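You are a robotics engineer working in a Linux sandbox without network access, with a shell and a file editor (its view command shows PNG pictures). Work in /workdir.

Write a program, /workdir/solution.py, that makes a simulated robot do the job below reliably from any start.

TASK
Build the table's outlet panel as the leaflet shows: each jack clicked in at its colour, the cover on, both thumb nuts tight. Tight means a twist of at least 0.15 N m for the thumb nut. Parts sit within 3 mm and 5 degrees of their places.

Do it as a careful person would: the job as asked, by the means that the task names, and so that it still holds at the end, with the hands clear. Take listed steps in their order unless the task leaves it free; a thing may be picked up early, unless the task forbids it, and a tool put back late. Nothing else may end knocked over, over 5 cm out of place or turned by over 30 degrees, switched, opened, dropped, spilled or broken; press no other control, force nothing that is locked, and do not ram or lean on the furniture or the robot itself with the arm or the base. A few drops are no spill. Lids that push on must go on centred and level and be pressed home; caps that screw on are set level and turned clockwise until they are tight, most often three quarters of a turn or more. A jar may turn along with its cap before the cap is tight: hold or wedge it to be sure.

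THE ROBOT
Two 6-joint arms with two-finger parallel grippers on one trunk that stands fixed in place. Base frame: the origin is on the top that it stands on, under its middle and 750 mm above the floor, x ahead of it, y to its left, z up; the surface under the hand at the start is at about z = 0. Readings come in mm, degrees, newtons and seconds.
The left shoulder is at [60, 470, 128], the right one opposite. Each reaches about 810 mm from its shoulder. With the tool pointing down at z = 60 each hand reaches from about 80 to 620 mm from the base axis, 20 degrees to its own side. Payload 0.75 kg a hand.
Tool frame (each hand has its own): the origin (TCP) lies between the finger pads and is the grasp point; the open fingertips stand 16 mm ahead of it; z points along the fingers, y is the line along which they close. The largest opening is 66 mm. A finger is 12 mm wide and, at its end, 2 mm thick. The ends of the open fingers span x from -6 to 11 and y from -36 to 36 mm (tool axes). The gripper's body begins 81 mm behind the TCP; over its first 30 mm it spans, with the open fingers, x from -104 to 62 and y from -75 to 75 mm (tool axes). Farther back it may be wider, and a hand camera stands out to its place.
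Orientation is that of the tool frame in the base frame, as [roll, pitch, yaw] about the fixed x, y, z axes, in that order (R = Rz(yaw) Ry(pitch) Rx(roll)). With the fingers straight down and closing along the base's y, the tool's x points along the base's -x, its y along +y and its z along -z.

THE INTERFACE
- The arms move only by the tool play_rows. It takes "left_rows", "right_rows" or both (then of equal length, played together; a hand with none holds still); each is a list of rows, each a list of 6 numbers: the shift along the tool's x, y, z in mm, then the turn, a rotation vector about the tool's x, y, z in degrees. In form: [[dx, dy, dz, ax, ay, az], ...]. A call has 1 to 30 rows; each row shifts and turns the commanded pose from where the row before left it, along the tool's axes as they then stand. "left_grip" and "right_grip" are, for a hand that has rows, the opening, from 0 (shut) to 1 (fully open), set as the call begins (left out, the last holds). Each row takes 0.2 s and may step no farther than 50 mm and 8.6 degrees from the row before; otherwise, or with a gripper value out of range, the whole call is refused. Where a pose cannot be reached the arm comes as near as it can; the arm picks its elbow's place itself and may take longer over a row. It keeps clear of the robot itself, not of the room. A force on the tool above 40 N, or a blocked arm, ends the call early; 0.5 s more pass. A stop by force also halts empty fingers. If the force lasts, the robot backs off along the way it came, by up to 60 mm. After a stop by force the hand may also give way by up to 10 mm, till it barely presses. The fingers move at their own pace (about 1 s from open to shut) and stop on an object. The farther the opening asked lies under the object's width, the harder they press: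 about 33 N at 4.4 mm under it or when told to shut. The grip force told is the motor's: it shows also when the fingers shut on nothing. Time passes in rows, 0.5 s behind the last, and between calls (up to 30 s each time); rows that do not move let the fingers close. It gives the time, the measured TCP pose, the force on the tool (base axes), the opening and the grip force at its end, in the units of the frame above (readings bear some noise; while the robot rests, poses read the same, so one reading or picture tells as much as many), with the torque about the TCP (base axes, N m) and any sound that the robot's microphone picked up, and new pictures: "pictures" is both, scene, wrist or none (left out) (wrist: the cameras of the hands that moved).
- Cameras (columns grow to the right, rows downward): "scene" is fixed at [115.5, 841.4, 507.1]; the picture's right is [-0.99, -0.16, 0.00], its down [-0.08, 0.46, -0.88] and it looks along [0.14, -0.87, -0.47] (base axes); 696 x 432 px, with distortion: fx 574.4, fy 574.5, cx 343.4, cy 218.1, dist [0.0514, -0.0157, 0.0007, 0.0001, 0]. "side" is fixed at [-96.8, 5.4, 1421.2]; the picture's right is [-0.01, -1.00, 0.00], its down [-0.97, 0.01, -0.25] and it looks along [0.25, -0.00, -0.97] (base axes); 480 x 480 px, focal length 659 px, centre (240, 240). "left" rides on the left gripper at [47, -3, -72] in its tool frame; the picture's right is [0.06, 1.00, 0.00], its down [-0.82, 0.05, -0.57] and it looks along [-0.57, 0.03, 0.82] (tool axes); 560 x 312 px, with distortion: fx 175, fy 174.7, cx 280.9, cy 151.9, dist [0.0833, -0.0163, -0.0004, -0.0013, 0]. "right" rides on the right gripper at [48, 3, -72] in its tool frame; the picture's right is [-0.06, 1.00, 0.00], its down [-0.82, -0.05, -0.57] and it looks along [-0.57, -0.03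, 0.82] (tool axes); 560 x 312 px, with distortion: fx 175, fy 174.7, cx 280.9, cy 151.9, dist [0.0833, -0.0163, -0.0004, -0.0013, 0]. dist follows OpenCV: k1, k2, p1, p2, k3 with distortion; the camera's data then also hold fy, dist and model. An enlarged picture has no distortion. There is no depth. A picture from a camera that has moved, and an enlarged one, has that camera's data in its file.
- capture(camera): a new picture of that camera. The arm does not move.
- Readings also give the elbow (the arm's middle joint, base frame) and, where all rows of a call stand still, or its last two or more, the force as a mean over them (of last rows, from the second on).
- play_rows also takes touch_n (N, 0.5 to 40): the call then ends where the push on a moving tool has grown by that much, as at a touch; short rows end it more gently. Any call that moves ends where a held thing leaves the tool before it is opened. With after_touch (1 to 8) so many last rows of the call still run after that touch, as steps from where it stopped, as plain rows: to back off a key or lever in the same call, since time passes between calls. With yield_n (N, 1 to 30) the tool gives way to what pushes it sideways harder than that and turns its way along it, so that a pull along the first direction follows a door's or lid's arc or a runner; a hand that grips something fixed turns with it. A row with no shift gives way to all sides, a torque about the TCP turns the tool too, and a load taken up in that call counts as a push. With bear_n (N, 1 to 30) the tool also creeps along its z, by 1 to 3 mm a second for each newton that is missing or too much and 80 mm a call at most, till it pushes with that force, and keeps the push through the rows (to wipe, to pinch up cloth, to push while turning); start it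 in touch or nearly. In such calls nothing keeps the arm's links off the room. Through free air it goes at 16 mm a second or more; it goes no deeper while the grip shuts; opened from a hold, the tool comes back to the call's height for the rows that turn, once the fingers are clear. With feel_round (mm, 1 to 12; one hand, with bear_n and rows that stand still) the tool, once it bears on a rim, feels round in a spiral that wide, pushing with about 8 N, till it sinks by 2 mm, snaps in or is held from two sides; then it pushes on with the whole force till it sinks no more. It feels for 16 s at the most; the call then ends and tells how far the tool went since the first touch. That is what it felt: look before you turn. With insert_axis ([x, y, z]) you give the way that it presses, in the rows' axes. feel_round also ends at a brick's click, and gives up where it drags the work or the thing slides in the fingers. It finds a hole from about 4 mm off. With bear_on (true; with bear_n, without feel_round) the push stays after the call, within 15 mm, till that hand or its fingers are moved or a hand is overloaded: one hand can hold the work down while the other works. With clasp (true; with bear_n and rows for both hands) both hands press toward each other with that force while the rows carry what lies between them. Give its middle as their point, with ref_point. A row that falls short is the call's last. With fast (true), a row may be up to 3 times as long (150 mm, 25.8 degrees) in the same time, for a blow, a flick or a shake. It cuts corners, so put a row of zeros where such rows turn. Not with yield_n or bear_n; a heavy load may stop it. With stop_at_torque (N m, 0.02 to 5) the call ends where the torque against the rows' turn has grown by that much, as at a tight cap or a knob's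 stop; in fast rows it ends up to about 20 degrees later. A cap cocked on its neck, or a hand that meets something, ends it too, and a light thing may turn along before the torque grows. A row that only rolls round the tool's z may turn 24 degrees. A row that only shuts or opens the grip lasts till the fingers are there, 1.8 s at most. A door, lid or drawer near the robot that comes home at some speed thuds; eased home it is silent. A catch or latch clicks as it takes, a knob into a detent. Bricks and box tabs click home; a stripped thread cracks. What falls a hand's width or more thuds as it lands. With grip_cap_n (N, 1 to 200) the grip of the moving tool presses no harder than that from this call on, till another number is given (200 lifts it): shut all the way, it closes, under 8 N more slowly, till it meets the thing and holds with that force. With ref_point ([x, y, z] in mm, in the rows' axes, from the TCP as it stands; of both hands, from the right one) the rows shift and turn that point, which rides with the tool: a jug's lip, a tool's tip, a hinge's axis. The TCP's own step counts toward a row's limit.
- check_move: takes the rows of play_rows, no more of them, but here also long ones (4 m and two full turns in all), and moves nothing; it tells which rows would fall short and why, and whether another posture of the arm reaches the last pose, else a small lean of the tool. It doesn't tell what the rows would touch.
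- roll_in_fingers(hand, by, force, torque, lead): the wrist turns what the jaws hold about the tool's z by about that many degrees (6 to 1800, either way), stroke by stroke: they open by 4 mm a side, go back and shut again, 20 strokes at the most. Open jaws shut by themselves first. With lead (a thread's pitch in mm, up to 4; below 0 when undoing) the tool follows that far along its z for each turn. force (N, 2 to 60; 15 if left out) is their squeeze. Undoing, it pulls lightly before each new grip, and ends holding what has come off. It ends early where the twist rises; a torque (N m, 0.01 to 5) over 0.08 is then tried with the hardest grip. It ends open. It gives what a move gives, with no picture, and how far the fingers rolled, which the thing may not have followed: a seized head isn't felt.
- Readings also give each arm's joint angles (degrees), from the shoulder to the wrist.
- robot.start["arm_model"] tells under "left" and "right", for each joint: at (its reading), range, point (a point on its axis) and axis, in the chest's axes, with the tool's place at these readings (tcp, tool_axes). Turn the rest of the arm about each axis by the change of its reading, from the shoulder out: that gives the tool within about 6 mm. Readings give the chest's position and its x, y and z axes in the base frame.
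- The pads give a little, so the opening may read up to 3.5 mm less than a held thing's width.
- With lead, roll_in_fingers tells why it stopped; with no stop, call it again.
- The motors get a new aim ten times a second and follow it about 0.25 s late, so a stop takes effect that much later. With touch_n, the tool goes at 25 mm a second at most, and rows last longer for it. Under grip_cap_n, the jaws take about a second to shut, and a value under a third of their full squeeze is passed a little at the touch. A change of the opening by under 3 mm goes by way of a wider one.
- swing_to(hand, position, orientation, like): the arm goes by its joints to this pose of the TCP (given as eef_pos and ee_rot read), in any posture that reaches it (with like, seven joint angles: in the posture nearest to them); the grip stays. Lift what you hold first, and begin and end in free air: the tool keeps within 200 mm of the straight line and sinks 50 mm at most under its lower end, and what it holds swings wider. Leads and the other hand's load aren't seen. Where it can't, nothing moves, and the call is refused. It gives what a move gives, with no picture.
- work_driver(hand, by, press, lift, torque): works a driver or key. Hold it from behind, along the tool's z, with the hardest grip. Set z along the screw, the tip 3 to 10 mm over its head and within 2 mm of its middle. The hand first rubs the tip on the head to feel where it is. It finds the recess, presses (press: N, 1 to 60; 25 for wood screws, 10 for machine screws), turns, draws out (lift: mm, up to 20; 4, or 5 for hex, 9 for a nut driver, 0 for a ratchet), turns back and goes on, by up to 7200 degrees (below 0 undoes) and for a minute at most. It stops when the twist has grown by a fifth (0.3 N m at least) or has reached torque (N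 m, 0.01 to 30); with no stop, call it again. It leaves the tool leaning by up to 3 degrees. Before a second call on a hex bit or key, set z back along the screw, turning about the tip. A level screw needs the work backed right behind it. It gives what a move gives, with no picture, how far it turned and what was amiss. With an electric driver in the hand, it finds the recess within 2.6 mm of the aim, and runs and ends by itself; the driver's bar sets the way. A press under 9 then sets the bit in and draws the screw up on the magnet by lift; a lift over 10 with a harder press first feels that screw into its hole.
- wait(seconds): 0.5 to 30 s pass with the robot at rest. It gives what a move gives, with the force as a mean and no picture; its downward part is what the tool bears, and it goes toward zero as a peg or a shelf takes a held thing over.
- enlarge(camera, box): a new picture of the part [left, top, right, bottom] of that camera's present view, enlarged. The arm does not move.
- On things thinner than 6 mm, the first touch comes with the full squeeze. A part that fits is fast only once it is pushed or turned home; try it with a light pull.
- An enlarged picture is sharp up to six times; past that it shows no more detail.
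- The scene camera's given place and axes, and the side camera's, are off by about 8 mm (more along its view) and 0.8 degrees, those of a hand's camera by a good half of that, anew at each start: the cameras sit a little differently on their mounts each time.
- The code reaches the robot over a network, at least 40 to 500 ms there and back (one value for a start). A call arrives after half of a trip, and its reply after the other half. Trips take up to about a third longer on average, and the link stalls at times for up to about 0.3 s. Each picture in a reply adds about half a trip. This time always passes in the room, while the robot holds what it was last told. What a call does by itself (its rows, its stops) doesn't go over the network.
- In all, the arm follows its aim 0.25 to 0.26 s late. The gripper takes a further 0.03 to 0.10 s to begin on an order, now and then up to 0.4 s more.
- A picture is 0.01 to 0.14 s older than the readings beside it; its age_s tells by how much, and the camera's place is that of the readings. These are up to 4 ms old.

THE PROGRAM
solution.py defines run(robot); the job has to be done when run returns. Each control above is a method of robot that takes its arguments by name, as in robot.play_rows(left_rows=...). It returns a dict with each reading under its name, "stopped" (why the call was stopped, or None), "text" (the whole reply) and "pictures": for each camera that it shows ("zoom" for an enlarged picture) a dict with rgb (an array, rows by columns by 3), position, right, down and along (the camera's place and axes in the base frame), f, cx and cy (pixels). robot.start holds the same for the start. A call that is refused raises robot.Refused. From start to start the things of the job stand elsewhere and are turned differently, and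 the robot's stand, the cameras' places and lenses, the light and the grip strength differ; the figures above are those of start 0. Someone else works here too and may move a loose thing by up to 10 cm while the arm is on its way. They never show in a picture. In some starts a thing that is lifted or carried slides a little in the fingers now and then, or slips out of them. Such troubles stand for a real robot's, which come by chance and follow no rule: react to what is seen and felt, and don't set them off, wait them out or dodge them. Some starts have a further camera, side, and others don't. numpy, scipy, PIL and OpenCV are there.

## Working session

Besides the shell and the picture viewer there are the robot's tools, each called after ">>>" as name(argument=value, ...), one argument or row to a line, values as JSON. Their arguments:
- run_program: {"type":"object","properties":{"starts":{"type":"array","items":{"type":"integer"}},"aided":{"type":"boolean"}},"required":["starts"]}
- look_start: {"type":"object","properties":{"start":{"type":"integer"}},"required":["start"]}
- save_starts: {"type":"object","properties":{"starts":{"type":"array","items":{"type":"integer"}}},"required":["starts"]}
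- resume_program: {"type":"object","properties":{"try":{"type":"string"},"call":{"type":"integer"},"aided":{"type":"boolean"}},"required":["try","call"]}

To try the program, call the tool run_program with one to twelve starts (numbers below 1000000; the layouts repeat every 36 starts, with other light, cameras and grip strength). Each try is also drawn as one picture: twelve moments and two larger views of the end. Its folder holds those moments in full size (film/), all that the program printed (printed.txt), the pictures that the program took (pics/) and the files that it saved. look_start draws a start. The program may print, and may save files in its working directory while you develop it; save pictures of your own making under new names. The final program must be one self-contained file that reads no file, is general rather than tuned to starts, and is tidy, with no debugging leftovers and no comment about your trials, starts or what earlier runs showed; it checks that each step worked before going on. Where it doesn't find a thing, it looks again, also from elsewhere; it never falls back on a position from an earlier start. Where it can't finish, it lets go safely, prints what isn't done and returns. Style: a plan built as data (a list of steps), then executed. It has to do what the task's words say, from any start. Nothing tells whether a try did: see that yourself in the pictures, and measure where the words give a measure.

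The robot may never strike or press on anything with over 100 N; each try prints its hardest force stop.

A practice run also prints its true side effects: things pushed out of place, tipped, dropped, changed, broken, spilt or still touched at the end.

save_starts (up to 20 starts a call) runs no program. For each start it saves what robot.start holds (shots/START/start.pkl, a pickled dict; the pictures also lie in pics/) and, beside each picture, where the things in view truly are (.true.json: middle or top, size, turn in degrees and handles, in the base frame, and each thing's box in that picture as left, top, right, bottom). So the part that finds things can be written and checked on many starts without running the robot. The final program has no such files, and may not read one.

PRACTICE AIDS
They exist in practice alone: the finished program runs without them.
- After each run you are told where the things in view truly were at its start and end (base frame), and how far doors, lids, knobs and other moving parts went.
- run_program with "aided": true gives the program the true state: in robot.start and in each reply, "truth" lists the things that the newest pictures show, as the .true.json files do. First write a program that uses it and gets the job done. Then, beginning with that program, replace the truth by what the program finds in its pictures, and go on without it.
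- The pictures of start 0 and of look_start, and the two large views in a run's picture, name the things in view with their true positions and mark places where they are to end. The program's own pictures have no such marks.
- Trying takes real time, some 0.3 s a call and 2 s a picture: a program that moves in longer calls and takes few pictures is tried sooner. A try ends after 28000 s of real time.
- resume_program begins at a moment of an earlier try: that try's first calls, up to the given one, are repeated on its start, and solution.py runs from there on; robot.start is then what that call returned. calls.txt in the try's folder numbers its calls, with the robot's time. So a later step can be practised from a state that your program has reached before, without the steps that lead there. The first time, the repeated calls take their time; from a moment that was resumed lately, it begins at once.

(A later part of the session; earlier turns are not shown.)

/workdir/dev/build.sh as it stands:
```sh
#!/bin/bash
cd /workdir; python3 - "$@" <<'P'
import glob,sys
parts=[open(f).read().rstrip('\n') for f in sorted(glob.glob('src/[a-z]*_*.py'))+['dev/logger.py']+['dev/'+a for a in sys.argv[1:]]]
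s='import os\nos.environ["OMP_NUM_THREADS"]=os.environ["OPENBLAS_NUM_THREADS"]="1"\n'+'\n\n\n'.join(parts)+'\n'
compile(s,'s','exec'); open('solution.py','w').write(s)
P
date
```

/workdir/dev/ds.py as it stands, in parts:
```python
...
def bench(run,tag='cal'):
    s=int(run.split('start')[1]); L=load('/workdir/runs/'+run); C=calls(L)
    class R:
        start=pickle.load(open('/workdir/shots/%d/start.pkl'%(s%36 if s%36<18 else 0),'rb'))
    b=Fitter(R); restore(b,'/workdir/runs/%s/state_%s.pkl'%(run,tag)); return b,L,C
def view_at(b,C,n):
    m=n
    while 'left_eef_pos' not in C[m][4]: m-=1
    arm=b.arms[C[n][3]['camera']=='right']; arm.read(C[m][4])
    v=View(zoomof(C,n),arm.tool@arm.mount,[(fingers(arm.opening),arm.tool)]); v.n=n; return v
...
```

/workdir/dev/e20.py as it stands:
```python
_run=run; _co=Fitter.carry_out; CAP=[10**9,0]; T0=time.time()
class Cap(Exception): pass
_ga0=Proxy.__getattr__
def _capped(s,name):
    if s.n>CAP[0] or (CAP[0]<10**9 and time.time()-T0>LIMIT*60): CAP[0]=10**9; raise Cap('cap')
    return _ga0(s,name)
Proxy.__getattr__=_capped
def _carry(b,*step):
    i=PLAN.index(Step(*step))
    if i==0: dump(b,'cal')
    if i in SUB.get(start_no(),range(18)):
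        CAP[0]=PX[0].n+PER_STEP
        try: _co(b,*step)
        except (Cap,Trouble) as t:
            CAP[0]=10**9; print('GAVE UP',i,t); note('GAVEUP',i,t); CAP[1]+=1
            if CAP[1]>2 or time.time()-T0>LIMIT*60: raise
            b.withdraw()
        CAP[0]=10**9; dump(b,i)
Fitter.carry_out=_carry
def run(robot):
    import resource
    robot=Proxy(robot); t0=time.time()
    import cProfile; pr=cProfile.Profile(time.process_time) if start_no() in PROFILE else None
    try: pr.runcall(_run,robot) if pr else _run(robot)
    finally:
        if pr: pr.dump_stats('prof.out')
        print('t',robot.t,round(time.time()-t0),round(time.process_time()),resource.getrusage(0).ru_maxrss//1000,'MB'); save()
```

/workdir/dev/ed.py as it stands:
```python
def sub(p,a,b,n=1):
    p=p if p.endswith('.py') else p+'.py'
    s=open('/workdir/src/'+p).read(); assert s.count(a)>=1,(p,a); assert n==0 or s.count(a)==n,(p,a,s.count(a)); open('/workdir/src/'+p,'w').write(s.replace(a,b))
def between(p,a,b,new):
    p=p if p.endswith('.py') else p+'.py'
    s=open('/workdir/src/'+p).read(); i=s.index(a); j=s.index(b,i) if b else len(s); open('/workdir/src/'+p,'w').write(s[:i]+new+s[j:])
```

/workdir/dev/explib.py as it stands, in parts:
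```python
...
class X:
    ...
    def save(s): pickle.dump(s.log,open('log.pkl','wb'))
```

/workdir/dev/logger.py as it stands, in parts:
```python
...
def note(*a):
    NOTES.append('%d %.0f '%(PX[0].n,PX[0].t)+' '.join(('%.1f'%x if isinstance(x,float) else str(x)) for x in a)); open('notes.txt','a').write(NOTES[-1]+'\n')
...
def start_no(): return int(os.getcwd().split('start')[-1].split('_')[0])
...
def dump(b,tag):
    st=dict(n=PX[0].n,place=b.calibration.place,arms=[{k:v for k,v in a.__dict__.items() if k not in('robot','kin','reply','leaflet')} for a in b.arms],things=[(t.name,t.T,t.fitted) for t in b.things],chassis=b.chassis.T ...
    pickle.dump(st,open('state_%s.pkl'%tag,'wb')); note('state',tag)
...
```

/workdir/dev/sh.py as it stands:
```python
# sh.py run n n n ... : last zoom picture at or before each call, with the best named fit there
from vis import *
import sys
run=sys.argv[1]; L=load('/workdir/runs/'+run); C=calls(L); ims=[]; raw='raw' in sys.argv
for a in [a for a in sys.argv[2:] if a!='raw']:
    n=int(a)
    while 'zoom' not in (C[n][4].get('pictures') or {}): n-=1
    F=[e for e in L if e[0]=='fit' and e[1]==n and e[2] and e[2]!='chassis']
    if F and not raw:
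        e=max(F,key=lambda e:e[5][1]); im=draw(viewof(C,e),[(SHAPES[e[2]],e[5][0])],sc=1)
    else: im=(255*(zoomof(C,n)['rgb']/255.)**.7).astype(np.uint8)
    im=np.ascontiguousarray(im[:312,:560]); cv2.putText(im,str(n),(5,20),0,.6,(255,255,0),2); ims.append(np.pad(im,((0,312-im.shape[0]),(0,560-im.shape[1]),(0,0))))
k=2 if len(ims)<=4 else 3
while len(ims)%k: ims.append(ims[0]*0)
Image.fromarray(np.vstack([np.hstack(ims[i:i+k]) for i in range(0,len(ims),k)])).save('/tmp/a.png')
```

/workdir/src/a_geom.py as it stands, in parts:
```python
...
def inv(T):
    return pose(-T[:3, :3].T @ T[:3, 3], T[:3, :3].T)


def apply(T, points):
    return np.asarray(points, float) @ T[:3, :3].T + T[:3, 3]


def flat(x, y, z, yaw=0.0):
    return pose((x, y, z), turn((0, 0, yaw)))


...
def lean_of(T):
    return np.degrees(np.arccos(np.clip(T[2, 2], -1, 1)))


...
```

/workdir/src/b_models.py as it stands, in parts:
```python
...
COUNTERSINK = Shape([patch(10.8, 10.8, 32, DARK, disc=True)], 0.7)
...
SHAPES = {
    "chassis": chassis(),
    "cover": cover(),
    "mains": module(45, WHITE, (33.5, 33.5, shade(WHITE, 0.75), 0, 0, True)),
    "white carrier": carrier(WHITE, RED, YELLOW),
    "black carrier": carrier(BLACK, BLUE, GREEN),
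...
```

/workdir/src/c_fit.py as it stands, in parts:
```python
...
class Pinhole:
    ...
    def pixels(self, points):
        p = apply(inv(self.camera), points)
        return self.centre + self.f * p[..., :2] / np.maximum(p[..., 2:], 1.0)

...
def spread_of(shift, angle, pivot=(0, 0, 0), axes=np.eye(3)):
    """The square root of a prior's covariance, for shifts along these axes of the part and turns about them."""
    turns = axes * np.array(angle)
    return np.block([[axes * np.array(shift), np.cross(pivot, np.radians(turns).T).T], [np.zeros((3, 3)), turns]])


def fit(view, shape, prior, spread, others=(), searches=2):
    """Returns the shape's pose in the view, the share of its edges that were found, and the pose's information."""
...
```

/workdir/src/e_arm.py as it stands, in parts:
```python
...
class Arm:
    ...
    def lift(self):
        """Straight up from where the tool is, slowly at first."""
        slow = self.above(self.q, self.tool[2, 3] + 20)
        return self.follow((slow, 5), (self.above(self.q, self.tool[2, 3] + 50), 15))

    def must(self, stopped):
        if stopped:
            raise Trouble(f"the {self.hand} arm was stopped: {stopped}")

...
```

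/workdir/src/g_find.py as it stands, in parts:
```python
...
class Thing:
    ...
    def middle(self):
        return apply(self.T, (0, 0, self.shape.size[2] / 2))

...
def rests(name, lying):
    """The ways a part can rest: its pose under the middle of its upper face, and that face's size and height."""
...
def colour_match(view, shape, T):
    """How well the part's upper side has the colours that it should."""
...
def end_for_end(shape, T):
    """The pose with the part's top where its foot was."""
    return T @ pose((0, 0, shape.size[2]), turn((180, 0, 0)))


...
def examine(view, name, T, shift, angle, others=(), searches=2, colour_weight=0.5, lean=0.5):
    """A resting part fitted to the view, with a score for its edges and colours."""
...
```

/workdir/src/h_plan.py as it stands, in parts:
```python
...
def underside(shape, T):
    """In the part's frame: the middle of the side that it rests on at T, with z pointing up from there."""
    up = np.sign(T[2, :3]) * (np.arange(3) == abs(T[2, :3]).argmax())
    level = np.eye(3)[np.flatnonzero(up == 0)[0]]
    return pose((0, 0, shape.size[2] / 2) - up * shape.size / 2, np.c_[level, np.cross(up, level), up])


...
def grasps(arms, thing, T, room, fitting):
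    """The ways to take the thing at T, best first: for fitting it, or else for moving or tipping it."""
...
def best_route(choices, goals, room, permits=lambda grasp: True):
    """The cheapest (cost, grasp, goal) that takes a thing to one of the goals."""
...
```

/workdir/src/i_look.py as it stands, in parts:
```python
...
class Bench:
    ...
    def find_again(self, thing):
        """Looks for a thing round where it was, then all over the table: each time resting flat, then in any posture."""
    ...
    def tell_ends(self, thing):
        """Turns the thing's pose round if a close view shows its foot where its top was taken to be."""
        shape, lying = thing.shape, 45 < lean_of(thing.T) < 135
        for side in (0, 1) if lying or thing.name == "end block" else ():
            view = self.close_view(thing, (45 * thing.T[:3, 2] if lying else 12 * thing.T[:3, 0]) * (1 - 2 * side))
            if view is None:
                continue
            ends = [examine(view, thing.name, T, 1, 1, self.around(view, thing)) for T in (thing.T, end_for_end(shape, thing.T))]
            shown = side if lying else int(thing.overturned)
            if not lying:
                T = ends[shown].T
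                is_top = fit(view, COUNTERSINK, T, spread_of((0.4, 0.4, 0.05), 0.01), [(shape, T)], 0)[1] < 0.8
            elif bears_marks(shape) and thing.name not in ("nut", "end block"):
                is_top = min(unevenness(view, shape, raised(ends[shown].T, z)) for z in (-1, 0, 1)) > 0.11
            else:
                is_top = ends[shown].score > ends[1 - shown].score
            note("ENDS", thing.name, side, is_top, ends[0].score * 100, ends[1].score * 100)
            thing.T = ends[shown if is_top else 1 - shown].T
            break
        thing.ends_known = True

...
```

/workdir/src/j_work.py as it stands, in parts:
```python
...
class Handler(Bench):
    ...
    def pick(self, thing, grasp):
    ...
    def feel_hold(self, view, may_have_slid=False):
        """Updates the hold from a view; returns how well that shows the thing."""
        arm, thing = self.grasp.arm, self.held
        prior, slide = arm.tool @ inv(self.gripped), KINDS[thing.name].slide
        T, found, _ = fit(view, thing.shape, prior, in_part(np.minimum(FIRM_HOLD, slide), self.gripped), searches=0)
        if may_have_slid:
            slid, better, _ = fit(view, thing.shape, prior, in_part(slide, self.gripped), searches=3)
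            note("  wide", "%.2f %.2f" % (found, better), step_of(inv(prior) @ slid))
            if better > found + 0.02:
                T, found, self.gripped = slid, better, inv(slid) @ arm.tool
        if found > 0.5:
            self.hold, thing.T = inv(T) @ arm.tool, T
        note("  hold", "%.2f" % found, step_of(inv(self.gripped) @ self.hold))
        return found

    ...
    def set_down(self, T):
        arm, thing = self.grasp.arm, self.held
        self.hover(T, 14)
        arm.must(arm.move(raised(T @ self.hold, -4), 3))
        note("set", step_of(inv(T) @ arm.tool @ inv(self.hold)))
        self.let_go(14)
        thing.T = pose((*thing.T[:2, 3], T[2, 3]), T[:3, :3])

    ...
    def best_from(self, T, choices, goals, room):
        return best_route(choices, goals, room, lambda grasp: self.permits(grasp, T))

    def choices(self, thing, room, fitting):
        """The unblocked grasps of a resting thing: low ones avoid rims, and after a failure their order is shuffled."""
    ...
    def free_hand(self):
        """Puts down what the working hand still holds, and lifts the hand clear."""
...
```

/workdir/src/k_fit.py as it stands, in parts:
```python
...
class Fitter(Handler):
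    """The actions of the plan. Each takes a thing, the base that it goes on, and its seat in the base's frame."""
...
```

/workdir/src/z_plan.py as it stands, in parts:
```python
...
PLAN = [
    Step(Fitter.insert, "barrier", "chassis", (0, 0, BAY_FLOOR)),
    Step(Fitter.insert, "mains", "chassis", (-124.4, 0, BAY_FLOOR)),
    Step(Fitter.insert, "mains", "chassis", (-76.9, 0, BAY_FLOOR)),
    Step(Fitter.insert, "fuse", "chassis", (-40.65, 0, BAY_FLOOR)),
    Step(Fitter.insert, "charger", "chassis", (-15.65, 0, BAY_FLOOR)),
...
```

```bash
cd /workdir/dev; cat > /tmp/e.py <<'E'
from ed import *
sub('i_look','''if lying or thing.name == "end block" else ():''','''if lying or thing.name in ("nut", "end block") else ():''')
sub('i_look','''            if not lying:
                T = ends[shown].T''','''            if thing.name == "end block" and not lying:
                T = ends[shown].T''')
E
PYTHONPATH=. python3 /tmp/e.py; cat > sub.py <<'E'
SUB={63:[15,16],64:[15,17],65:[15,16],66:[15,17],67:[15,16],68:[7,9],69:[3],70:[13]}
FLIP={63:(16,180),64:(17,180),65:(16,180),66:(17,180),67:(16,90),68:(9,180),69:(3,180),70:(13,180)}
DROP={}
PER_STEP=700; LIMIT=16; PROFILE=[]
def flip(b,t,want):
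    for k in range(6):
        if lean_of(t.T)>want-30: return
        room=b.room(t); ways=[rests(t.name,True)[i][0] for i in ((1,2) if t.upright else (3,))]
        spots=list(islice(b.spots(t),3)); ch=b.choices(t,room,False)
        stops=[flat(x,y,0,yaw)@w for (x,y) in spots for yaw in range(0,360,30) for w in ways]
        c,g,stop=b.best_from(t.T,ch,stops,room)
        if not g:
            way=inv(underside(t.shape,t.T))
            mids=list(islice((s for s in (flat(x,y,0,yaw)@way for x,y in spots for yaw in range(0,360,30)) if best_route(grasps(b.arms,t,s,room,False),stops,room)[1]),4))
            c,g,stop=b.best_from(t.T,ch,mids,room)
        note('FLIP',k,lean_of(t.T),stop is not None and lean_of(stop))
        if not g: return
        b.pick(t,g); g.arm.must(g.arm.lift()); b.set_down(stop)
_pf=Fitter.part_for
def _part(b,name,place):
    t=_pf(b,name,place); i,want=FLIP[start_no()]
    if name==PLAN[i].part and not hasattr(b,'hid'):
        b.hid=1
        try: flip(b,t,want)
        except Trouble as e: note('FLIPFAIL',e); b.free_hand()
        note('FLIPPED',lean_of(t.T)); t.T=flat(*(t.middle[:2]+(20,15)),0); b.find_again(t)
    return t
Fitter.part_for=_part
E
cd ..; dev/build.sh e20.py sub.py
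```

```text
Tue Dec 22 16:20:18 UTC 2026
```

>>> run_program(
  starts=[63,64,65,66,67,68,69,70],
)

```text
start 63: the program ran to its end; ended at 683 s after 422 calls; force stops 0; side effects: none; picture: runs/036_start63/film.png
truly, at the start (base frame, mm): outlet chassis middle [463.0, -31.0, 27.0], turned 92.0 degrees; mains module middle [558.0, 245.0, 18.0], turned 137.0 degrees; jack carrier middle [450.0, 293.0, 23.0], turned 157.0 degrees; video module middle [544.0, 342.0, 18.0], turned -94.0 degrees; jack carrier middle [205.0, 389.0, 18.0], turned -66.0 degrees; fuse module middle [336.0, 303.0, 23.0], turned 166.0 degrees; mains module middle [360.0, -39.0, 18.0], turned -5.0 degrees; blank module middle [316.0, 365.0, 23.0], turned -107.0 degrees; charger module middle [162.0, 305.0, 18.0], turned -32.0 degrees; barrier middle [300.0, 230.0, 21.0], turned -90.0 degrees; end block middle [553.0, -326.0, 16.0], turned -75.0 degrees; end block middle [153.0, -323.0, 16.0], turned -136.0 degrees; outlet cover middle [226.0, -29.0, 12.0], turned -106.0 degrees; data jack middle [327.0, -364.0, 18.0], turned 9.0 degrees; data jack middle [331.0, -270.0, 18.0], turned 80.0 degrees; data jack middle [257.0, -475.0, 13.0], turned -23.0 degrees
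truly, at the end (base frame, mm): outlet chassis middle [454.0, -26.0, 27.0], turned 95.0 degrees; mains module middle [558.0, 245.0, 18.0], turned 137.0 degrees; jack carrier middle [450.0, 293.0, 23.0], turned 157.0 degrees; video module middle [544.0, 342.0, 18.0], turned -94.0 degrees; jack carrier middle [205.0, 389.0, 18.0], turned -66.0 degrees; fuse module middle [336.0, 303.0, 23.0], turned 166.0 degrees; mains module middle [360.0, -39.0, 18.0], turned -5.0 degrees; blank module middle [316.0, 365.0, 23.0], turned -107.0 degrees; charger module middle [162.0, 305.0, 18.0], turned -32.0 degrees; barrier middle [300.0, 230.0, 21.0], turned -90.0 degrees; end block middle [553.0, -326.0, 16.0], turned -75.0 degrees; end block middle [153.0, -323.0, 16.0], turned -136.0 degrees; outlet cover middle [454.0, -26.0, 31.0], turned 95.0 degrees; data jack middle [327.0, -364.0, 18.0], turned 9.0 degrees; data jack middle [331.0, -270.0, 18.0], turned 80.0 degrees; data jack middle [257.0, -475.0, 13.0], turned -23.0 degrees
Trouble: the nut is not where it was expected.
Trouble: the chassis is not where it was.
The outlet panel is built.
t 683.0 466 36 263 MB

start 64: the program ran to its end; ended at 691 s after 434 calls; force stops 0; side effects: none; picture: runs/036_start64/film.png
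truly, at the start (base frame, mm): outlet chassis middle [393.0, -16.0, 27.0], turned -91.0 degrees; mains module middle [377.0, 315.0, 23.0], turned 71.0 degrees; jack carrier middle [181.0, 336.0, 18.0], turned -165.0 degrees; video module middle [392.0, 228.0, 23.0], turned -23.0 degrees; jack carrier middle [453.0, 294.0, 23.0], turned 84.0 degrees; fuse module middle [558.0, 339.0, 18.0], turned -164.0 degrees; mains module middle [308.0, 314.0, 23.0], turned -9.0 degrees; blank module middle [300.0, 370.0, 23.0], turned -90.0 degrees; charger module middle [105.0, 171.0, 18.0], turned -51.0 degrees; barrier middle [300.0, 230.0, 21.0], turned -90.0 degrees; end block middle [133.0, -142.0, 16.0], turned 81.0 degrees; end block middle [390.0, -394.0, 21.0], turned -68.0 degrees; outlet cover middle [241.0, -33.0, 12.0], turned -103.0 degrees; data jack middle [302.0, -355.0, 18.0], turned -90.0 degrees; data jack middle [302.0, -271.0, 18.0], turned -90.0 degrees; data jack middle [131.0, -306.0, 13.0], turned 22.0 degrees
truly, at the end (base frame, mm): outlet chassis middle [390.0, -15.0, 27.0], turned -90.0 degrees; mains module middle [377.0, 315.0, 23.0], turned 71.0 degrees; jack carrier middle [181.0, 336.0, 18.0], turned -165.0 degrees; video module middle [392.0, 228.0, 23.0], turned -23.0 degrees; jack carrier middle [453.0, 294.0, 23.0], turned 84.0 degrees; fuse module middle [558.0, 339.0, 18.0], turned -164.0 degrees; mains module middle [308.0, 314.0, 23.0], turned -9.0 degrees; blank module middle [300.0, 370.0, 23.0], turned -90.0 degrees; charger module middle [105.0, 171.0, 18.0], turned -51.0 degrees; barrier middle [300.0, 230.0, 21.0], turned -90.0 degrees; end block middle [133.0, -142.0, 16.0], turned 81.0 degrees; end block middle [390.0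, -394.0, 21.0], turned -68.0 degrees; outlet cover middle [389.0, -15.0, 31.0], turned 90.0 degrees; data jack middle [302.0, -355.0, 18.0], turned -90.0 degrees; data jack middle [302.0, -271.0, 18.0], turned -90.0 degrees; data jack middle [131.0, -306.0, 13.0], turned 22.0 degrees
The outlet panel is built.
t 690.7 504 42 252 MB

start 65: the program ran to its end; ended at 607 s after 360 calls; force stops 0; side effects: none; picture: runs/036_start65/film.png
truly, at the start (base frame, mm): outlet chassis middle [416.0, -122.0, 27.0], turned -85.0 degrees; mains module middle [540.0, 342.0, 18.0], turned 167.0 degrees; jack carrier middle [458.0, 187.0, 23.0], turned -166.0 degrees; video module middle [520.0, 9.0, 18.0], turned -1.0 degrees; jack carrier middle [294.0, 263.0, 23.0], turned 58.0 degrees; fuse module middle [556.0, 142.0, 18.0], turned -21.0 degrees; mains module middle [375.0, 171.0, 23.0], turned 36.0 degrees; blank module middle [179.0, 153.0, 18.0], turned 4.0 degrees; charger module middle [103.0, 107.0, 18.0], turned 67.0 degrees; barrier middle [300.0, 130.0, 21.0], turned -90.0 degrees; end block middle [136.0, -242.0, 16.0], turned 173.0 degrees; end block middle [556.0, -498.0, 16.0], turned -130.0 degrees; outlet cover middle [296.0, -119.0, 12.0], turned -91.0 degrees; data jack middle [275.0, -446.0, 18.0], turned 179.0 degrees; data jack middle [188.0, -356.0, 13.0], turned 84.0 degrees; data jack middle [212.0, -517.0, 13.0], turned -67.0 degrees
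truly, at the end (base frame, mm): outlet chassis middle [412.0, -122.0, 27.0], turned -87.0 degrees; mains module middle [540.0, 342.0, 18.0], turned 167.0 degrees; jack carrier middle [458.0, 187.0, 23.0], turned -166.0 degrees; video module middle [520.0, 9.0, 18.0], turned -1.0 degrees; jack carrier middle [294.0, 263.0, 23.0], turned 58.0 degrees; fuse module middle [556.0, 142.0, 18.0], turned -21.0 degrees; mains module middle [375.0, 171.0, 23.0], turned 36.0 degrees; blank module middle [179.0, 153.0, 18.0], turned 4.0 degrees; charger module middle [103.0, 107.0, 18.0], turned 67.0 degrees; barrier middle [300.0, 130.0, 21.0], turned -90.0 degrees; end block middle [136.0, -242.0, 16.0], turned 173.0 degrees; end block middle [556.0, -498.0, 16.0], turned -130.0 degrees; outlet cover middle [411.0, -123.0, 31.0], turned 93.0 degrees; data jack middle [274.0, -446.0, 18.0], turned 179.0 degrees; data jack middle [188.0, -356.0, 13.0], turned 84.0 degrees; data jack middle [299.0, -409.0, 18.0], turned -90.0 degrees
The outlet panel is built.
t 607.4 446 36 252 MB

start 66: the program ran to its end; ended at 641 s after 401 calls; force stops 0; side effects: none; picture: runs/036_start66/film.png
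truly, at the start (base frame, mm): outlet chassis middle [431.0, -76.0, 27.0], turned -87.0 degrees; mains module middle [553.0, 344.0, 18.0], turned -64.0 degrees; jack carrier middle [557.0, 245.0, 18.0], turned -140.0 degrees; video module middle [149.0, -18.0, 18.0], turned 169.0 degrees; jack carrier middle [101.0, 126.0, 18.0], turned 58.0 degrees; fuse module middle [404.0, 172.0, 23.0], turned -176.0 degrees; mains module middle [195.0, 166.0, 18.0], turned -5.0 degrees; blank module middle [317.0, 317.0, 23.0], turned 107.0 degrees; charger module middle [185.0, 255.0, 18.0], turned -29.0 degrees; barrier middle [300.0, 180.0, 21.0], turned -90.0 degrees; end block middle [455.0, -438.0, 21.0], turned -46.0 degrees; end block middle [559.0, -419.0, 16.0], turned 101.0 degrees; outlet cover middle [294.0, -75.0, 12.0], turned -91.0 degrees; data jack middle [340.0, -402.0, 18.0], turned 91.0 degrees; data jack middle [187.0, -310.0, 13.0], turned -93.0 degrees; data jack middle [301.0, -508.0, 13.0], turned -124.0 degrees
truly, at the end (base frame, mm): outlet chassis middle [429.0, -76.0, 27.0], turned -86.0 degrees; mains module middle [553.0, 344.0, 18.0], turned -64.0 degrees; jack carrier middle [557.0, 245.0, 18.0], turned -140.0 degrees; video module middle [149.0, -18.0, 18.0], turned 169.0 degrees; jack carrier middle [101.0, 126.0, 18.0], turned 58.0 degrees; fuse module middle [404.0, 172.0, 23.0], turned -176.0 degrees; mains module middle [195.0, 166.0, 18.0], turned -5.0 degrees; blank module middle [317.0, 317.0, 23.0], turned 107.0 degrees; charger module middle [185.0, 255.0, 18.0], turned -29.0 degrees; barrier middle [300.0, 180.0, 21.0], turned -90.0 degrees; end block middle [455.0, -438.0, 21.0], turned -46.0 degrees; end block middle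 [559.0, -419.0, 16.0], turned 101.0 degrees; outlet cover middle [429.0, -75.0, 31.0], turned 94.0 degrees; data jack middle [340.0, -402.0, 18.0], turned 91.0 degrees; data jack middle [187.0, -310.0, 13.0], turned -93.0 degrees; data jack middle [301.0, -508.0, 13.0], turned -124.0 degrees
The outlet panel is built.
t 641.0 460 41 252 MB

start 67: the program ran to its end; ended at 648 s after 376 calls; force stops 0; side effects: none; picture: runs/036_start67/film.png
truly, at the start (base frame, mm): outlet chassis middle [389.0, -12.0, 27.0], turned -91.0 degrees; mains module middle [555.0, 263.0, 18.0], turned 143.0 degrees; jack carrier middle [557.0, 346.0, 18.0], turned 130.0 degrees; video module middle [174.0, 176.0, 18.0], turned -169.0 degrees; jack carrier middle [434.0, 311.0, 23.0], turned -15.0 degrees; fuse module middle [131.0, 287.0, 18.0], turned 26.0 degrees; mains module middle [494.0, 61.0, 18.0], turned -81.0 degrees; blank module middle [306.0, 359.0, 23.0], turned 122.0 degrees; charger module middle [201.0, 253.0, 18.0], turned 63.0 degrees; barrier middle [299.0, 239.0, 21.0], turned -88.0 degrees; end block middle [134.0, -183.0, 16.0], turned 99.0 degrees; end block middle [490.0, -470.0, 16.0], turned 127.0 degrees; outlet cover middle [280.0, -7.0, 12.0], turned -92.0 degrees; data jack middle [232.0, -434.0, 13.0], turned -49.0 degrees; data jack middle [300.0, -267.0, 18.0], turned -90.0 degrees; data jack middle [204.0, -370.0, 13.0], turned 57.0 degrees
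truly, at the end (base frame, mm): outlet chassis middle [382.0, -18.0, 27.0], turned -93.0 degrees; mains module middle [555.0, 263.0, 18.0], turned 143.0 degrees; jack carrier middle [557.0, 346.0, 18.0], turned 130.0 degrees; video module middle [174.0, 176.0, 18.0], turned -169.0 degrees; jack carrier middle [434.0, 311.0, 23.0], turned -15.0 degrees; fuse module middle [131.0, 287.0, 18.0], turned 26.0 degrees; mains module middle [494.0, 61.0, 18.0], turned -81.0 degrees; blank module middle [306.0, 359.0, 23.0], turned 122.0 degrees; charger module middle [201.0, 253.0, 18.0], turned 63.0 degrees; barrier middle [299.0, 239.0, 21.0], turned -88.0 degrees; end block middle [134.0, -183.0, 16.0], turned 99.0 degrees; end block middle [490.0, -470.0, 16.0], turned 127.0 degrees; outlet cover middle [382.0, -18.0, 31.0], turned 87.0 degrees; data jack middle [232.0, -434.0, 13.0], turned -49.0 degrees; data jack middle [300.0, -267.0, 18.0], turned -90.0 degrees; data jack middle [204.0, -370.0, 13.0], turned 57.0 degrees
The outlet panel is built.
t 648.3 478 40 253 MB

start 68: the program ran to its end; ended at 382 s after 309 calls; force stops 0; side effects: none; picture: runs/036_start68/film.png
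truly, at the start (base frame, mm): outlet chassis middle [389.0, -229.0, 27.0], turned -92.0 degrees; mains module middle [309.0, 95.0, 23.0], turned 143.0 degrees; jack carrier middle [554.0, 157.0, 18.0], turned -124.0 degrees; video module middle [503.0, -192.0, 18.0], turned -110.0 degrees; jack carrier middle [126.0, 77.0, 18.0], turned -151.0 degrees; fuse module middle [212.0, -94.0, 18.0], turned 31.0 degrees; mains module middle [380.0, 30.0, 23.0], turned -90.0 degrees; blank module middle [141.0, 185.0, 18.0], turned -18.0 degrees; charger module middle [146.0, 5.0, 18.0], turned 102.0 degrees; barrier middle [300.0, 30.0, 21.0], turned -90.0 degrees; end block middle [173.0, -332.0, 16.0], turned -131.0 degrees; end block middle [559.0, -563.0, 16.0], turned -143.0 degrees; outlet cover middle [291.0, -211.0, 12.0], turned -90.0 degrees; data jack middle [176.0, -564.0, 13.0], turned -98.0 degrees; data jack middle [274.0, -494.0, 18.0], turned 166.0 degrees; data jack middle [242.0, -657.0, 13.0], turned -130.0 degrees
truly, at the end (base frame, mm): outlet chassis middle [389.0, -229.0, 27.0], turned -92.0 degrees; mains module middle [309.0, 95.0, 23.0], turned 143.0 degrees; jack carrier middle [387.0, -280.0, 26.0], turned -92.0 degrees; video module middle [503.0, -192.0, 18.0], turned -110.0 degrees; jack carrier middle [126.0, 77.0, 18.0], turned -151.0 degrees; fuse module middle [212.0, -94.0, 18.0], turned 31.0 degrees; mains module middle [380.0, 30.0, 23.0], turned -90.0 degrees; blank module middle [141.0, 185.0, 18.0], turned -18.0 degrees; charger module middle [146.0, 5.0, 18.0], turned 102.0 degrees; barrier middle [300.0, 30.0, 21.0], turned -90.0 degrees; end block middle [173.0, -332.0, 16.0], turned -131.0 degrees; end block middle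 [559.0, -563.0, 16.0], turned -143.0 degrees; outlet cover middle [291.0, -211.0, 12.0], turned -90.0 degrees; data jack middle [391.0, -269.0, 40.0], turned 88.0 degrees; data jack middle [274.0, -494.0, 18.0], turned 166.0 degrees; data jack middle [242.0, -657.0, 13.0], turned -130.0 degrees
The outlet panel is built.
t 381.6 290 56 293 MB

start 69: the program ran to its end; ended at 539 s after 304 calls; force stops 0; side effects: none; picture: runs/036_start69/film.png
truly, at the start (base frame, mm): outlet chassis middle [400.0, -120.0, 27.0], turned -90.0 degrees; mains module middle [95.0, 55.0, 18.0], turned 68.0 degrees; jack carrier middle [469.0, 158.0, 23.0], turned 38.0 degrees; video module middle [557.0, 216.0, 18.0], turned 66.0 degrees; jack carrier middle [551.0, 324.0, 18.0], turned 29.0 degrees; fuse module middle [487.0, 53.0, 18.0], turned 45.0 degrees; mains module middle [173.0, 85.0, 18.0], turned 51.0 degrees; blank module middle [171.0, 244.0, 18.0], turned 165.0 degrees; charger module middle [292.0, 236.0, 23.0], turned 76.0 degrees; barrier middle [300.0, 130.0, 21.0], turned -90.0 degrees; end block middle [550.0, -354.0, 16.0], turned -125.0 degrees; end block middle [431.0, -378.0, 21.0], turned -156.0 degrees; outlet cover middle [301.0, -130.0, 12.0], turned -88.0 degrees; data jack middle [349.0, -436.0, 18.0], turned 69.0 degrees; data jack middle [300.0, -367.0, 18.0], turned -90.0 degrees; data jack middle [221.0, -510.0, 13.0], turned -50.0 degrees
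truly, at the end (base frame, mm): outlet chassis middle [400.0, -120.0, 27.0], turned -90.0 degrees; mains module middle [95.0, 55.0, 18.0], turned 68.0 degrees; jack carrier middle [469.0, 158.0, 23.0], turned 38.0 degrees; video module middle [557.0, 216.0, 18.0], turned 66.0 degrees; jack carrier middle [551.0, 324.0, 18.0], turned 29.0 degrees; fuse module middle [400.0, -79.0, 26.0], turned -90.0 degrees; mains module middle [173.0, 85.0, 18.0], turned 51.0 degrees; blank module middle [171.0, 244.0, 18.0], turned 165.0 degrees; charger module middle [292.0, 236.0, 23.0], turned 76.0 degrees; barrier middle [300.0, 130.0, 21.0], turned -90.0 degrees; end block middle [550.0, -354.0, 16.0], turned -125.0 degrees; end block middle [431.0, -378.0, 21.0], turned -156.0 degrees; outlet cover middle [301.0, -130.0, 12.0], turned -88.0 degrees; data jack middle [349.0, -436.0, 18.0], turned 69.0 degrees; data jack middle [300.0, -367.0, 18.0], turned -90.0 degrees; data jack middle [221.0, -510.0, 13.0], turned -50.0 degrees
The outlet panel is built.
t 538.7 381 56 252 MB

start 70: the program ran to its end; ended at 344 s after 246 calls; force stops 0; side effects: none; picture: runs/036_start70/film.png
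truly, at the start (base frame, mm): outlet chassis middle [400.0, -20.0, 27.0], turned -90.0 degrees; mains module middle [557.0, 289.0, 18.0], turned 38.0 degrees; jack carrier middle [444.0, 239.0, 23.0], turned -160.0 degrees; video module middle [185.0, 215.0, 18.0], turned 61.0 degrees; jack carrier middle [102.0, 239.0, 18.0], turned 45.0 degrees; fuse module middle [365.0, 313.0, 23.0], turned 118.0 degrees; mains module middle [483.0, 166.0, 18.0], turned -173.0 degrees; blank module middle [300.0, 370.0, 23.0], turned -90.0 degrees; charger module middle [289.0, 283.0, 23.0], turned -20.0 degrees; barrier middle [300.0, 230.0, 21.0], turned -90.0 degrees; end block middle [380.0, -393.0, 21.0], turned -113.0 degrees; end block middle [147.0, -254.0, 16.0], turned -127.0 degrees; outlet cover middle [279.0, -23.0, 12.0], turned -82.0 degrees; data jack middle [300.0, -351.0, 18.0], turned -90.0 degrees; data jack middle [105.0, -192.0, 13.0], turned -102.0 degrees; data jack middle [201.0, -488.0, 13.0], turned 171.0 degrees
truly, at the end (base frame, mm): outlet chassis middle [400.0, -20.0, 27.0], turned -90.0 degrees; mains module middle [557.0, 289.0, 18.0], turned 38.0 degrees; jack carrier middle [444.0, 239.0, 23.0], turned -160.0 degrees; video module middle [185.0, 215.0, 18.0], turned 61.0 degrees; jack carrier middle [102.0, 239.0, 18.0], turned 45.0 degrees; fuse module middle [365.0, 313.0, 23.0], turned 118.0 degrees; mains module middle [483.0, 166.0, 18.0], turned -173.0 degrees; blank module middle [300.0, 370.0, 23.0], turned -90.0 degrees; charger module middle [289.0, 283.0, 23.0], turned -20.0 degrees; barrier middle [300.0, 230.0, 21.0], turned -90.0 degrees; end block middle [380.0, -393.0, 21.0], turned -113.0 degrees; end block middle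 [399.0, -188.0, 24.0], turned -90.0 degrees; outlet cover middle [279.0, -23.0, 12.0], turned -82.0 degrees; data jack middle [300.0, -351.0, 18.0], turned -90.0 degrees; data jack middle [105.0, -192.0, 13.0], turned -102.0 degrees; data jack middle [201.0, -488.0, 13.0], turned 171.0 degrees
The outlet panel is built.
t 344.3 262 38 253 MB
```

```bash
cd /workdir; for s in 63 64 65 66 67 68 69 70; do echo == $s; grep -E "FLIP|ROUTE|TROUBLE|ENDS|fallen|GAVE" runs/036_start$s/notes.txt | cut -c1-110; done
```

```text
== 63
89 107 ROUTE cover right -15 51.0 23 True [465.8 -35.1] lean 0 0 
129 168 FLIP 0 0.0 90.0
145 191 FLIPFAIL the nut is not where it was expected
148 196 FLIPPED 0.2
156 207 ENDS nut 0 True 35.6 15.7
156 207 ROUTE nut right 0 24.1 7 False [170.   0.] lean 0 0 
162 218 TROUBLE the nut is not where it was expected
171 233 ROUTE nut right 0 24.1 3 False [170.   0.] lean 0 0 
197 274 ROUTE nut left 0 24.1 4 True [460.3 133.1] lean 0 0 
354 580 TROUBLE the chassis is not where it was
== 64
132 137 ROUTE cover right -5 51.0 8 True [392.6 -19.4] lean 0 0 
171 219 FLIP 0 0.0 90.0
186 237 FLIPFAIL the nut is not where it was expected
189 242 FLIPPED 0.6
200 253 ENDS nut 0 True 34.9 22.5
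203 255 ROUTE nut right 0 24.1 5 False [170.   0.] lean 0 0 
228 292 ROUTE nut left 0 24.1 8 True [395.5 149.1] lean 0 0 
== 65
132 154 ROUTE cover right 0 51.0 7 True [ 417.1 -116.6] lean 0 0 
165 220 FLIP 0 0.0 90.0
172 236 FLIPFAIL the fingers met something beside the nut
175 240 FLIPPED 0.1
185 252 ENDS nut 1 True 59.9 33.3
185 252 ROUTE nut right 0 24.1 7 True [ 432.1 -284.3] lean 0 0 
== 66
136 169 ROUTE cover right 0 51.0 7 True [445.1 -75.4] lean 0 0 
173 230 FLIP 0 0.0 90.0
184 245 FLIPFAIL the fingers met something beside the nut
187 249 FLIPPED 0.0
195 261 ENDS nut 0 True 75.1 29.8
195 261 ROUTE nut right 0 24.1 8 False [230.   0.] lean 0 0 
222 302 ROUTE nut left 0 24.1 8 True [436.1  92.7] lean 0 0 
== 67
136 177 ROUTE cover right -5 51.0 7 True [388.6 -14.7] lean 0 0 
173 240 FLIP 0 0.0 90.0
181 256 FLIPFAIL the fingers met something beside the nut
184 260 FLIPPED 0.2
192 275 ENDS nut 0 True 77.4 29.3
192 275 ROUTE nut right 0 24.1 5 True [ 383.4 -183. ] lean 0 0 
== 68
222 234 ROUTE white carrier left -10 45.0 5 False [210.   0.] lean 0 0 
240 266 ROUTE white carrier right 0 42.0 2 True [ 383.1 -278.8] lean 0 0 
265 304 FLIP 0 0.2 False
265 304 FLIPPED 0.2
281 337 ROUTE red jack right -15 15.0 26 True [ 386.5 -267.9] lean 0 0 
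== 69
133 172 FLIP 0 0.4 0.0
154 230 FLIP 1 0.0 90.0
173 267 FLIP 2 90.0 180.0
194 315 FLIPPED 180.0
214 354 ROUTE fuse left -30 22.4 13 False [214.2  -9.1] lean 179 90 
241 417 ROUTE fuse left -45 22.4 20 False [170.   0.] lean 90 0 
270 477 ROUTE fuse right 0 42.0 3 True [404.7 -79.1] lean 0 0 
== 70
138 164 FLIP 0 0.3 90.0
159 196 FLIP 1 90.0 90.0
181 231 FLIP 2 90.0 180.0
201 267 FLIPPED 180.0
212 291 ENDS end block 0 True 80.2 60.8
212 291 ROUTE end block right -1 41.8 2 True [ 400.1 -185.5] lean 1 0 
```

```bash
cd /workdir; awk '$1>=148 && $1<=200' runs/036_start63/notes.txt | cut -c1-120;  awk '$1>=340 && $1<=375' runs/036_start63/notes.txt | cut -c1-120; awk '$1>=189 && $1<=215' runs/036_start64/notes.txt | cut -c1-120; awk '$1>=201 && $1<=215' runs/036_start70/notes.txt | cut -c1-120; cd dev; python3 sh.py 036_start63 raw 156 162 175 354; cp /tmp/a.png /tmp/b.png; python3 sh.py 036_start70 raw 212 141; cp /tmp/a.png /tmp/c.png; python3 sh.py 036_start64 raw 200 210;  python3 -c "
from PIL import Image; import numpy as np
Image.fromarray(np.vstack([np.array(Image.open('/tmp/%s.png'%c)) for c in 'bac'])).save('/tmp/a.png')"; grep -n COUNTERSINK ../src/*.py
```

```text
148 196 FLIPPED 0.2
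154 203 cand nut [ 436.  -472.8    9.5] 0.78 0.78 0
156 207 reloc nut 0.54 [ 0.6  0.2 -0.3  0.  -0.1  0. ]
156 207 ENDS nut 0 True 35.6 15.7
156 207 ROUTE nut right 0 24.1 7 False [170.   0.] lean 0 0 
158 213 reloc nut 0.52 [-0.  -0.1  0.4  0.   0.   0. ]
160 216 reloc nut 0.49 [-0.2  0.3  0.3  0.  -0.1 -0. ]
160 216 over [ 1.4 -1.9 -1.3  0.2  0.2 -0.2]
162 218 reloc nut 0.44 [-0.1  0.  -0.3  0.  -0.   0. ]
162 218 TROUBLE the nut is not where it was expected
169 229 panel ['0.77', '0.21'] [ 0.5  1.2 -0.2  0.1  0.  -0.2]
171 233 reloc nut 0.69 [ 0.  -0.2 -0.4  0.  -0.   0. ]
171 233 ROUTE nut right 0 24.1 3 False [170.   0.] lean 0 0 
173 239 reloc nut 0.65 [ 0.7 -0.5  1.4 -0.1 -0.  -0. ]
175 241 reloc nut 0.62 [-0.4 -0.3 -0.1 -0.1  0.1 -0. ]
175 241 over [ 0.5  1.1 -2.1 -0.2  0.2 -0.1]
178 245 level 2.3 3.6 [-2.2, -0.3, 13.8]
180 248 reloc nut 0.62 [ 0.2 -0.   0.1 -0.   0.1 -0. ]
180 248 over [ 0.4 -1.5 -0.9  0.3 -0.1  0.1]
182 250 reloc nut 0.61 [-0.2 -0.5  0.5 -0.   0.1 -0. ]
182 250 over [-0.5 -0.4  0.5 -0.1 -0.1 -0.1]
185 254 shut 23.8 24.1 [ 0.7  0.7  0.4 -0.1  0.1 -0.1]
193 267   wide 0.80 0.80 [-0.   0.1 -0.6  0.   0.   0. ]
193 267   hold 0.80 [ 0.  -0.  -0.4  0.   0.   0. ]
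194 269 set [-0.1  1.2 -0.2  0.3 -0.1  0. ]
197 274 ROUTE nut left 0 24.1 4 True [460.3 133.1] lean 0 0 
200 282 reloc nut 0.67 [ 1.6  1.9  1.3 -0.   0.  -0. ]
340 548   chassis 0.89 [ 0.2 -0.4  0.9  0.4  0.1  0.1]
340 548 regrip 2 [-0.  1. -1.] 0.94 1.0
345 562 twist 155.3 [-2.  -1.1  2.4] [8.5, -9.1, 1.1] -6.0 
354 580   chassis 0.39 [ 4.5 -6.1  0.6  0.   0.2  1.8]
354 580 TROUBLE the chassis is not where it was
361 590 panel ['0.93', '0.93'] [ 5.   9.  -0.7  0.1 -0.2  2.3]
363 593 reloc nut 0.93 [-1.4 -0.4  1.3  0.  -0.1 -0. ]
366 601   chassis 0.86 [-1.3 -1.7  1.8  0.3  0.4  0.4]
366 601 regrip 0 [-0.9 -0.5  0.1] 0.90 0.9
370 609 reply play_rows stopped in row 12 (left hand): the held thing left the tool; the commanded pose is now the measu
370 609 twist -74.1 [-8.3 13.4  3.5] [-7.0, 6.7, -1.5] 1.0 stopped in row 12 (left hand): the held thing left the tool;
189 242 FLIPPED 0.6
197 249 cand nut [ 256.8 -477.6   10. ] 0.88 0.88 0
200 253 reloc nut 0.57 [ 1.4 -0.3  0.5 -0.   0.1  0. ]
200 253 ENDS nut 0 True 34.9 22.5
203 255 ROUTE nut right 0 24.1 5 False [170.   0.] lean 0 0 
205 261 reloc nut 0.60 [-1.9 -0.1 -1.5  0.   0.  -0. ]
208 264 reloc nut 0.51 [ 0.3 -0.2 -0.9  0.   0.   0. ]
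208 264 over [ 1.4 -0.4 -1.8  0.2  0.2  0.1]
211 268 level -0.1 0.8 [-7.4, 0.2, 32.6]
214 272 reloc nut 0.51 [ 0.1 -0.1 -0.1  0.   0.1  0. ]
214 272 over [ 0.4  0.  -1.7  0.  -0.  -0.2]
201 267 FLIPPED 180.0
209 279 cand end block [195.7  -3.5  18. ] 0.74 0.84 0
212 291 reloc end block 0.86 [-1.4 -0.1 -2.2 -0.1  0.1 -0.2]
212 291 ENDS end block 0 True 80.2 60.8
212 291 ROUTE end block right -1 41.8 2 True [ 400.1 -185.5] lean 1 0 
214 296 reloc end block 0.88 [ 2.1 -0.5 -1.1 -0.  -0.9  0.3]
../src/b_models.py:159:COUNTERSINK = Shape([patch(10.8, 10.8, 32, DARK, disc=True)], 0.7)
../src/i_look.py:188:                is_top = fit(view, COUNTERSINK, T, spread_of((0.4, 0.4, 0.05), 0.01), [(shape, T)], 0)[1] < 0.8
```

View /tmp/a.png

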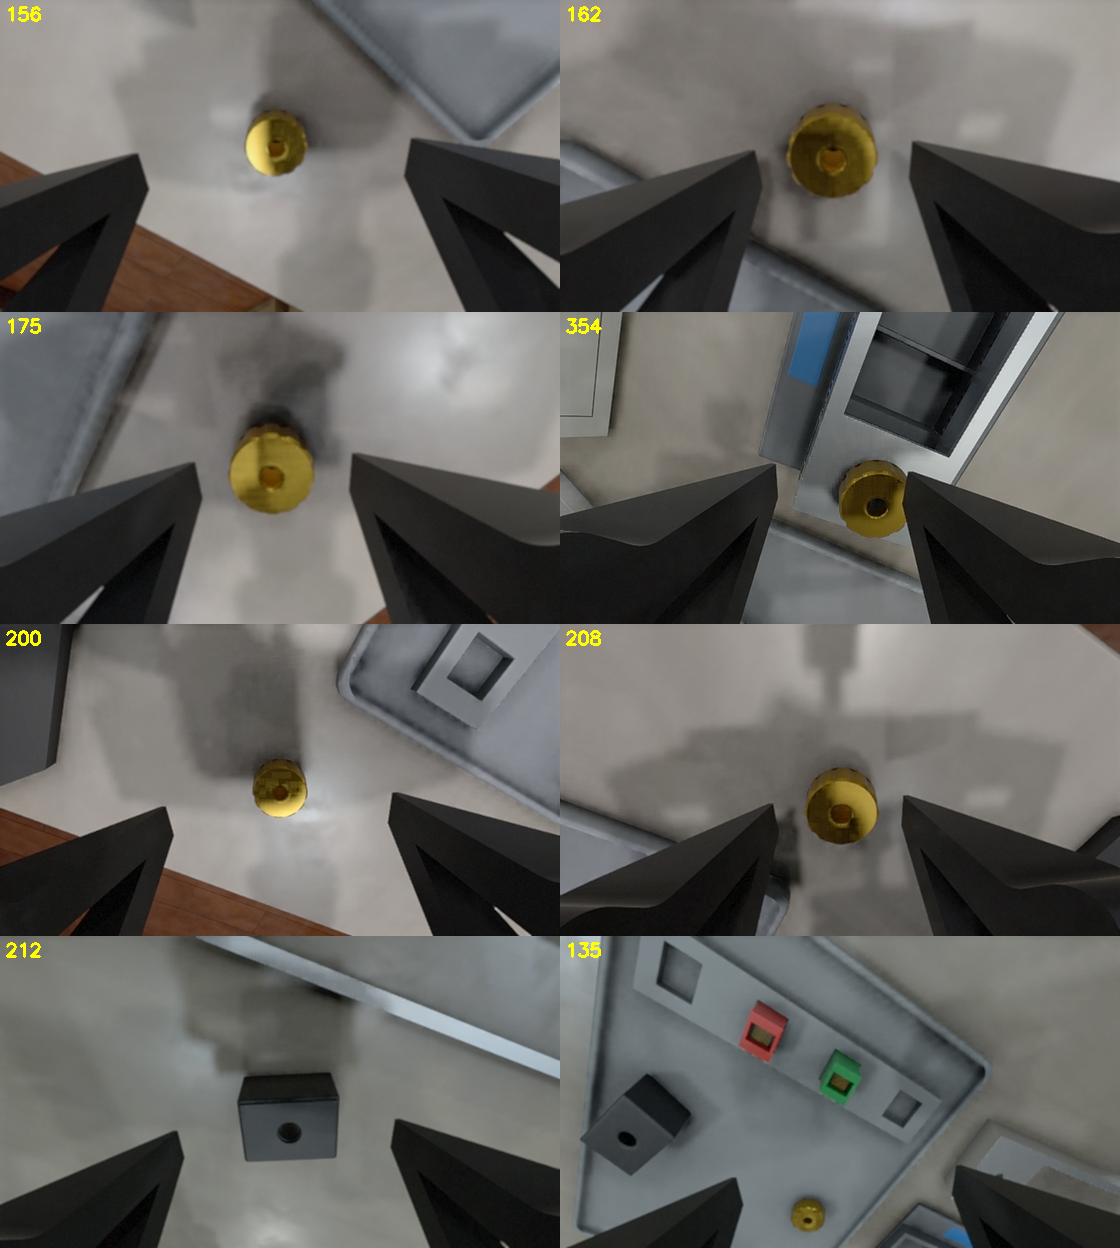

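```bash
cd /workdir/dev; grep -H "ENDS end block" ../runs/0[23]*/notes.txt | cut -c9-90; cat > t122.py <<'E'
from ds import *
import re,sys
for run,ns in (('036_start63',(156,158,160,162,171,175,180)),('036_start64',(200,205,208,214))):
    b,L,C=bench(run,'cal')
    for n in ns:
        e=[e for e in L if e[0]=='fit' and e[1]==n and e[2]=='nut'][0]; v=view_at(b,C,n)
        print(run,n,'%.2f %.2f'%(e[5][1],colour_match(v,SHAPES['nut'],e[5][0])))
ims=[]; sh=SHAPES['end block']; out=[]
for f in sorted(glob.glob('../runs/0[23]*/notes.txt')):
    run=f.split('/')[2]; ls=[l.split() for l in open(f) if 'ENDS end block' in l]
    if not ls: continue
    try: b,L,C=bench(run,'cal')
    except Exception as x: print(run,x); continue
    for l in ls:
        n=int(l[0]); e=[e for e in L if e[0]=='fit' and e[1]==n and e[2]=='end block'][0]; T=e[5][0]
        if 45<lean_of(T)<135: continue
        v=view_at(b,C,n); T=end_for_end(sh,T) if lean_of(T)>90 else T
        out.append((run,n,v,T,l[6]))
pickle.dump([(r,n,v.picture,v.camera,T,a) for r,n,v,T,a in out],open('/tmp/eb.pkl','wb'))
for run,n,v,T,a in out:
        ends=[examine(v,'end block',U,1,1) for U in (T,end_for_end(sh,T))]; U=ends[0].T
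        print(run,n,a,'%.2f %.2f'%(ends[0].score,ends[1].score),'%.2f'%fit(v,COUNTERSINK,U,spread_of((0.4,0.4,0.05),0.01),[(sh,U)],0)[1])
        x,y=v.pixels(apply(U,(0,0,32))).astype(int); im=(255*(v.rgb/255.)**.5).astype(np.uint8)
        im=np.pad(im,((60,60),(60,60),(0,0)))[y:y+120,x:x+120]; im=cv2.resize(im,(300,300),interpolation=cv2.INTER_CUBIC); cv2.putText(im,run+' '+str(n),(5,20),0,.6,(255,255,0),2); ims.append(im)
while len(ims)%4: ims.append(ims[0]*0)
Image.fromarray(np.vstack([np.hstack(ims[i:i+4]) for i in range(0,len(ims),4)])).save('/tmp/a.png')
E
python3 t122.py
```

```text
026_start9/notes.txt:2581 3350 ENDS end block 0 [np.float32(-0.08978879), np.float
026_start9/notes.txt:2656 3425 ENDS end block 0 [np.float32(0.060859144), np.float
026_start9/notes.txt:2713 3495 ENDS end block 0 [np.float32(0.18850286), np.float3
026_start9/notes.txt:2791 3568 ENDS end block 0 [np.float32(0.090282515), np.float
026_start9/notes.txt:2852 3649 ENDS end block 0 [np.float32(0.4455346), np.float32
026_start9/notes.txt:2898 3727 ENDS end block 0 [np.float32(0.4378194), np.float32
026_start9/notes.txt:2956 3821 ENDS end block 0 [np.float32(0.46652278), np.float3
027_start14/notes.txt:765 1210 ENDS end block 0 False 73.2 56.7
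027_start14/notes.txt:1171 1965 ENDS end block 0 True 80.9 79.1
027_start9/notes.txt:970 1649 ENDS end block 0 True 81.1 49.4
028_start2/notes.txt:540 926 ENDS end block 0 True 45.9 41.6
029_start11/notes.txt:703 1244 ENDS end block 0 True 73.7 46.2
029_start7/notes.txt:931 1987 ENDS end block 0 True 85.8 77.8
029_start9/notes.txt:495 866 ENDS end block 0 True 93.8 79.4
029_start9/notes.txt:653 1068 ENDS end block 0 True 82.8 63.7
030_start45/notes.txt:1133 1604 ENDS end block 0 True 63.5 28.8
030_start45/notes.txt:1323 1838 ENDS end block 0 True 61.9 45.5
031_start37/notes.txt:588 988 ENDS end block 0 True 75.3 23.0
031_start37/notes.txt:860 1417 ENDS end block 0 True 87.0 70.5
031_start58/notes.txt:744 1326 ENDS end block 0 True 93.1 81.2
031_start81/notes.txt:825 1416 ENDS end block 0 True 83.8 21.9
032_start49/notes.txt:160 214 ENDS end block 0 True 68.1 44.4
036_start70/notes.txt:212 291 ENDS end block 0 True 80.2 60.8
036_start63 156 0.83 0.18
036_start63 158 0.74 0.23
036_start63 160 0.78 0.15
036_start63 162 0.70 0.15
036_start63 171 0.77 0.67
036_start63 175 0.77 0.43
036_start63 180 0.78 0.40
036_start64 200 0.92 0.15
036_start64 205 0.94 0.17
036_start64 208 0.84 0.13
036_start64 214 0.84 0.13Traceback (most recent call last):
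  File "/workdir/dev/t122.py", line 17, in <module>
    v=view_at(b,C,n); T=end_for_end(sh,T) if lean_of(T)>90 else T
  File "/workdir/dev/ds.py", line 15, in view_at
    v=View(zoomof(C,n),arm.tool@arm.mount,[(fingers(arm.opening),arm.tool)]); v.n=n; return v
           ~~~~~~^^^^^
  File "/workdir/dev/vis.py", line 57, in zoomof
    key=(p['path'].split('/pics')[0],cam)
         ~^^^^^^^^
KeyError: 'path'
```

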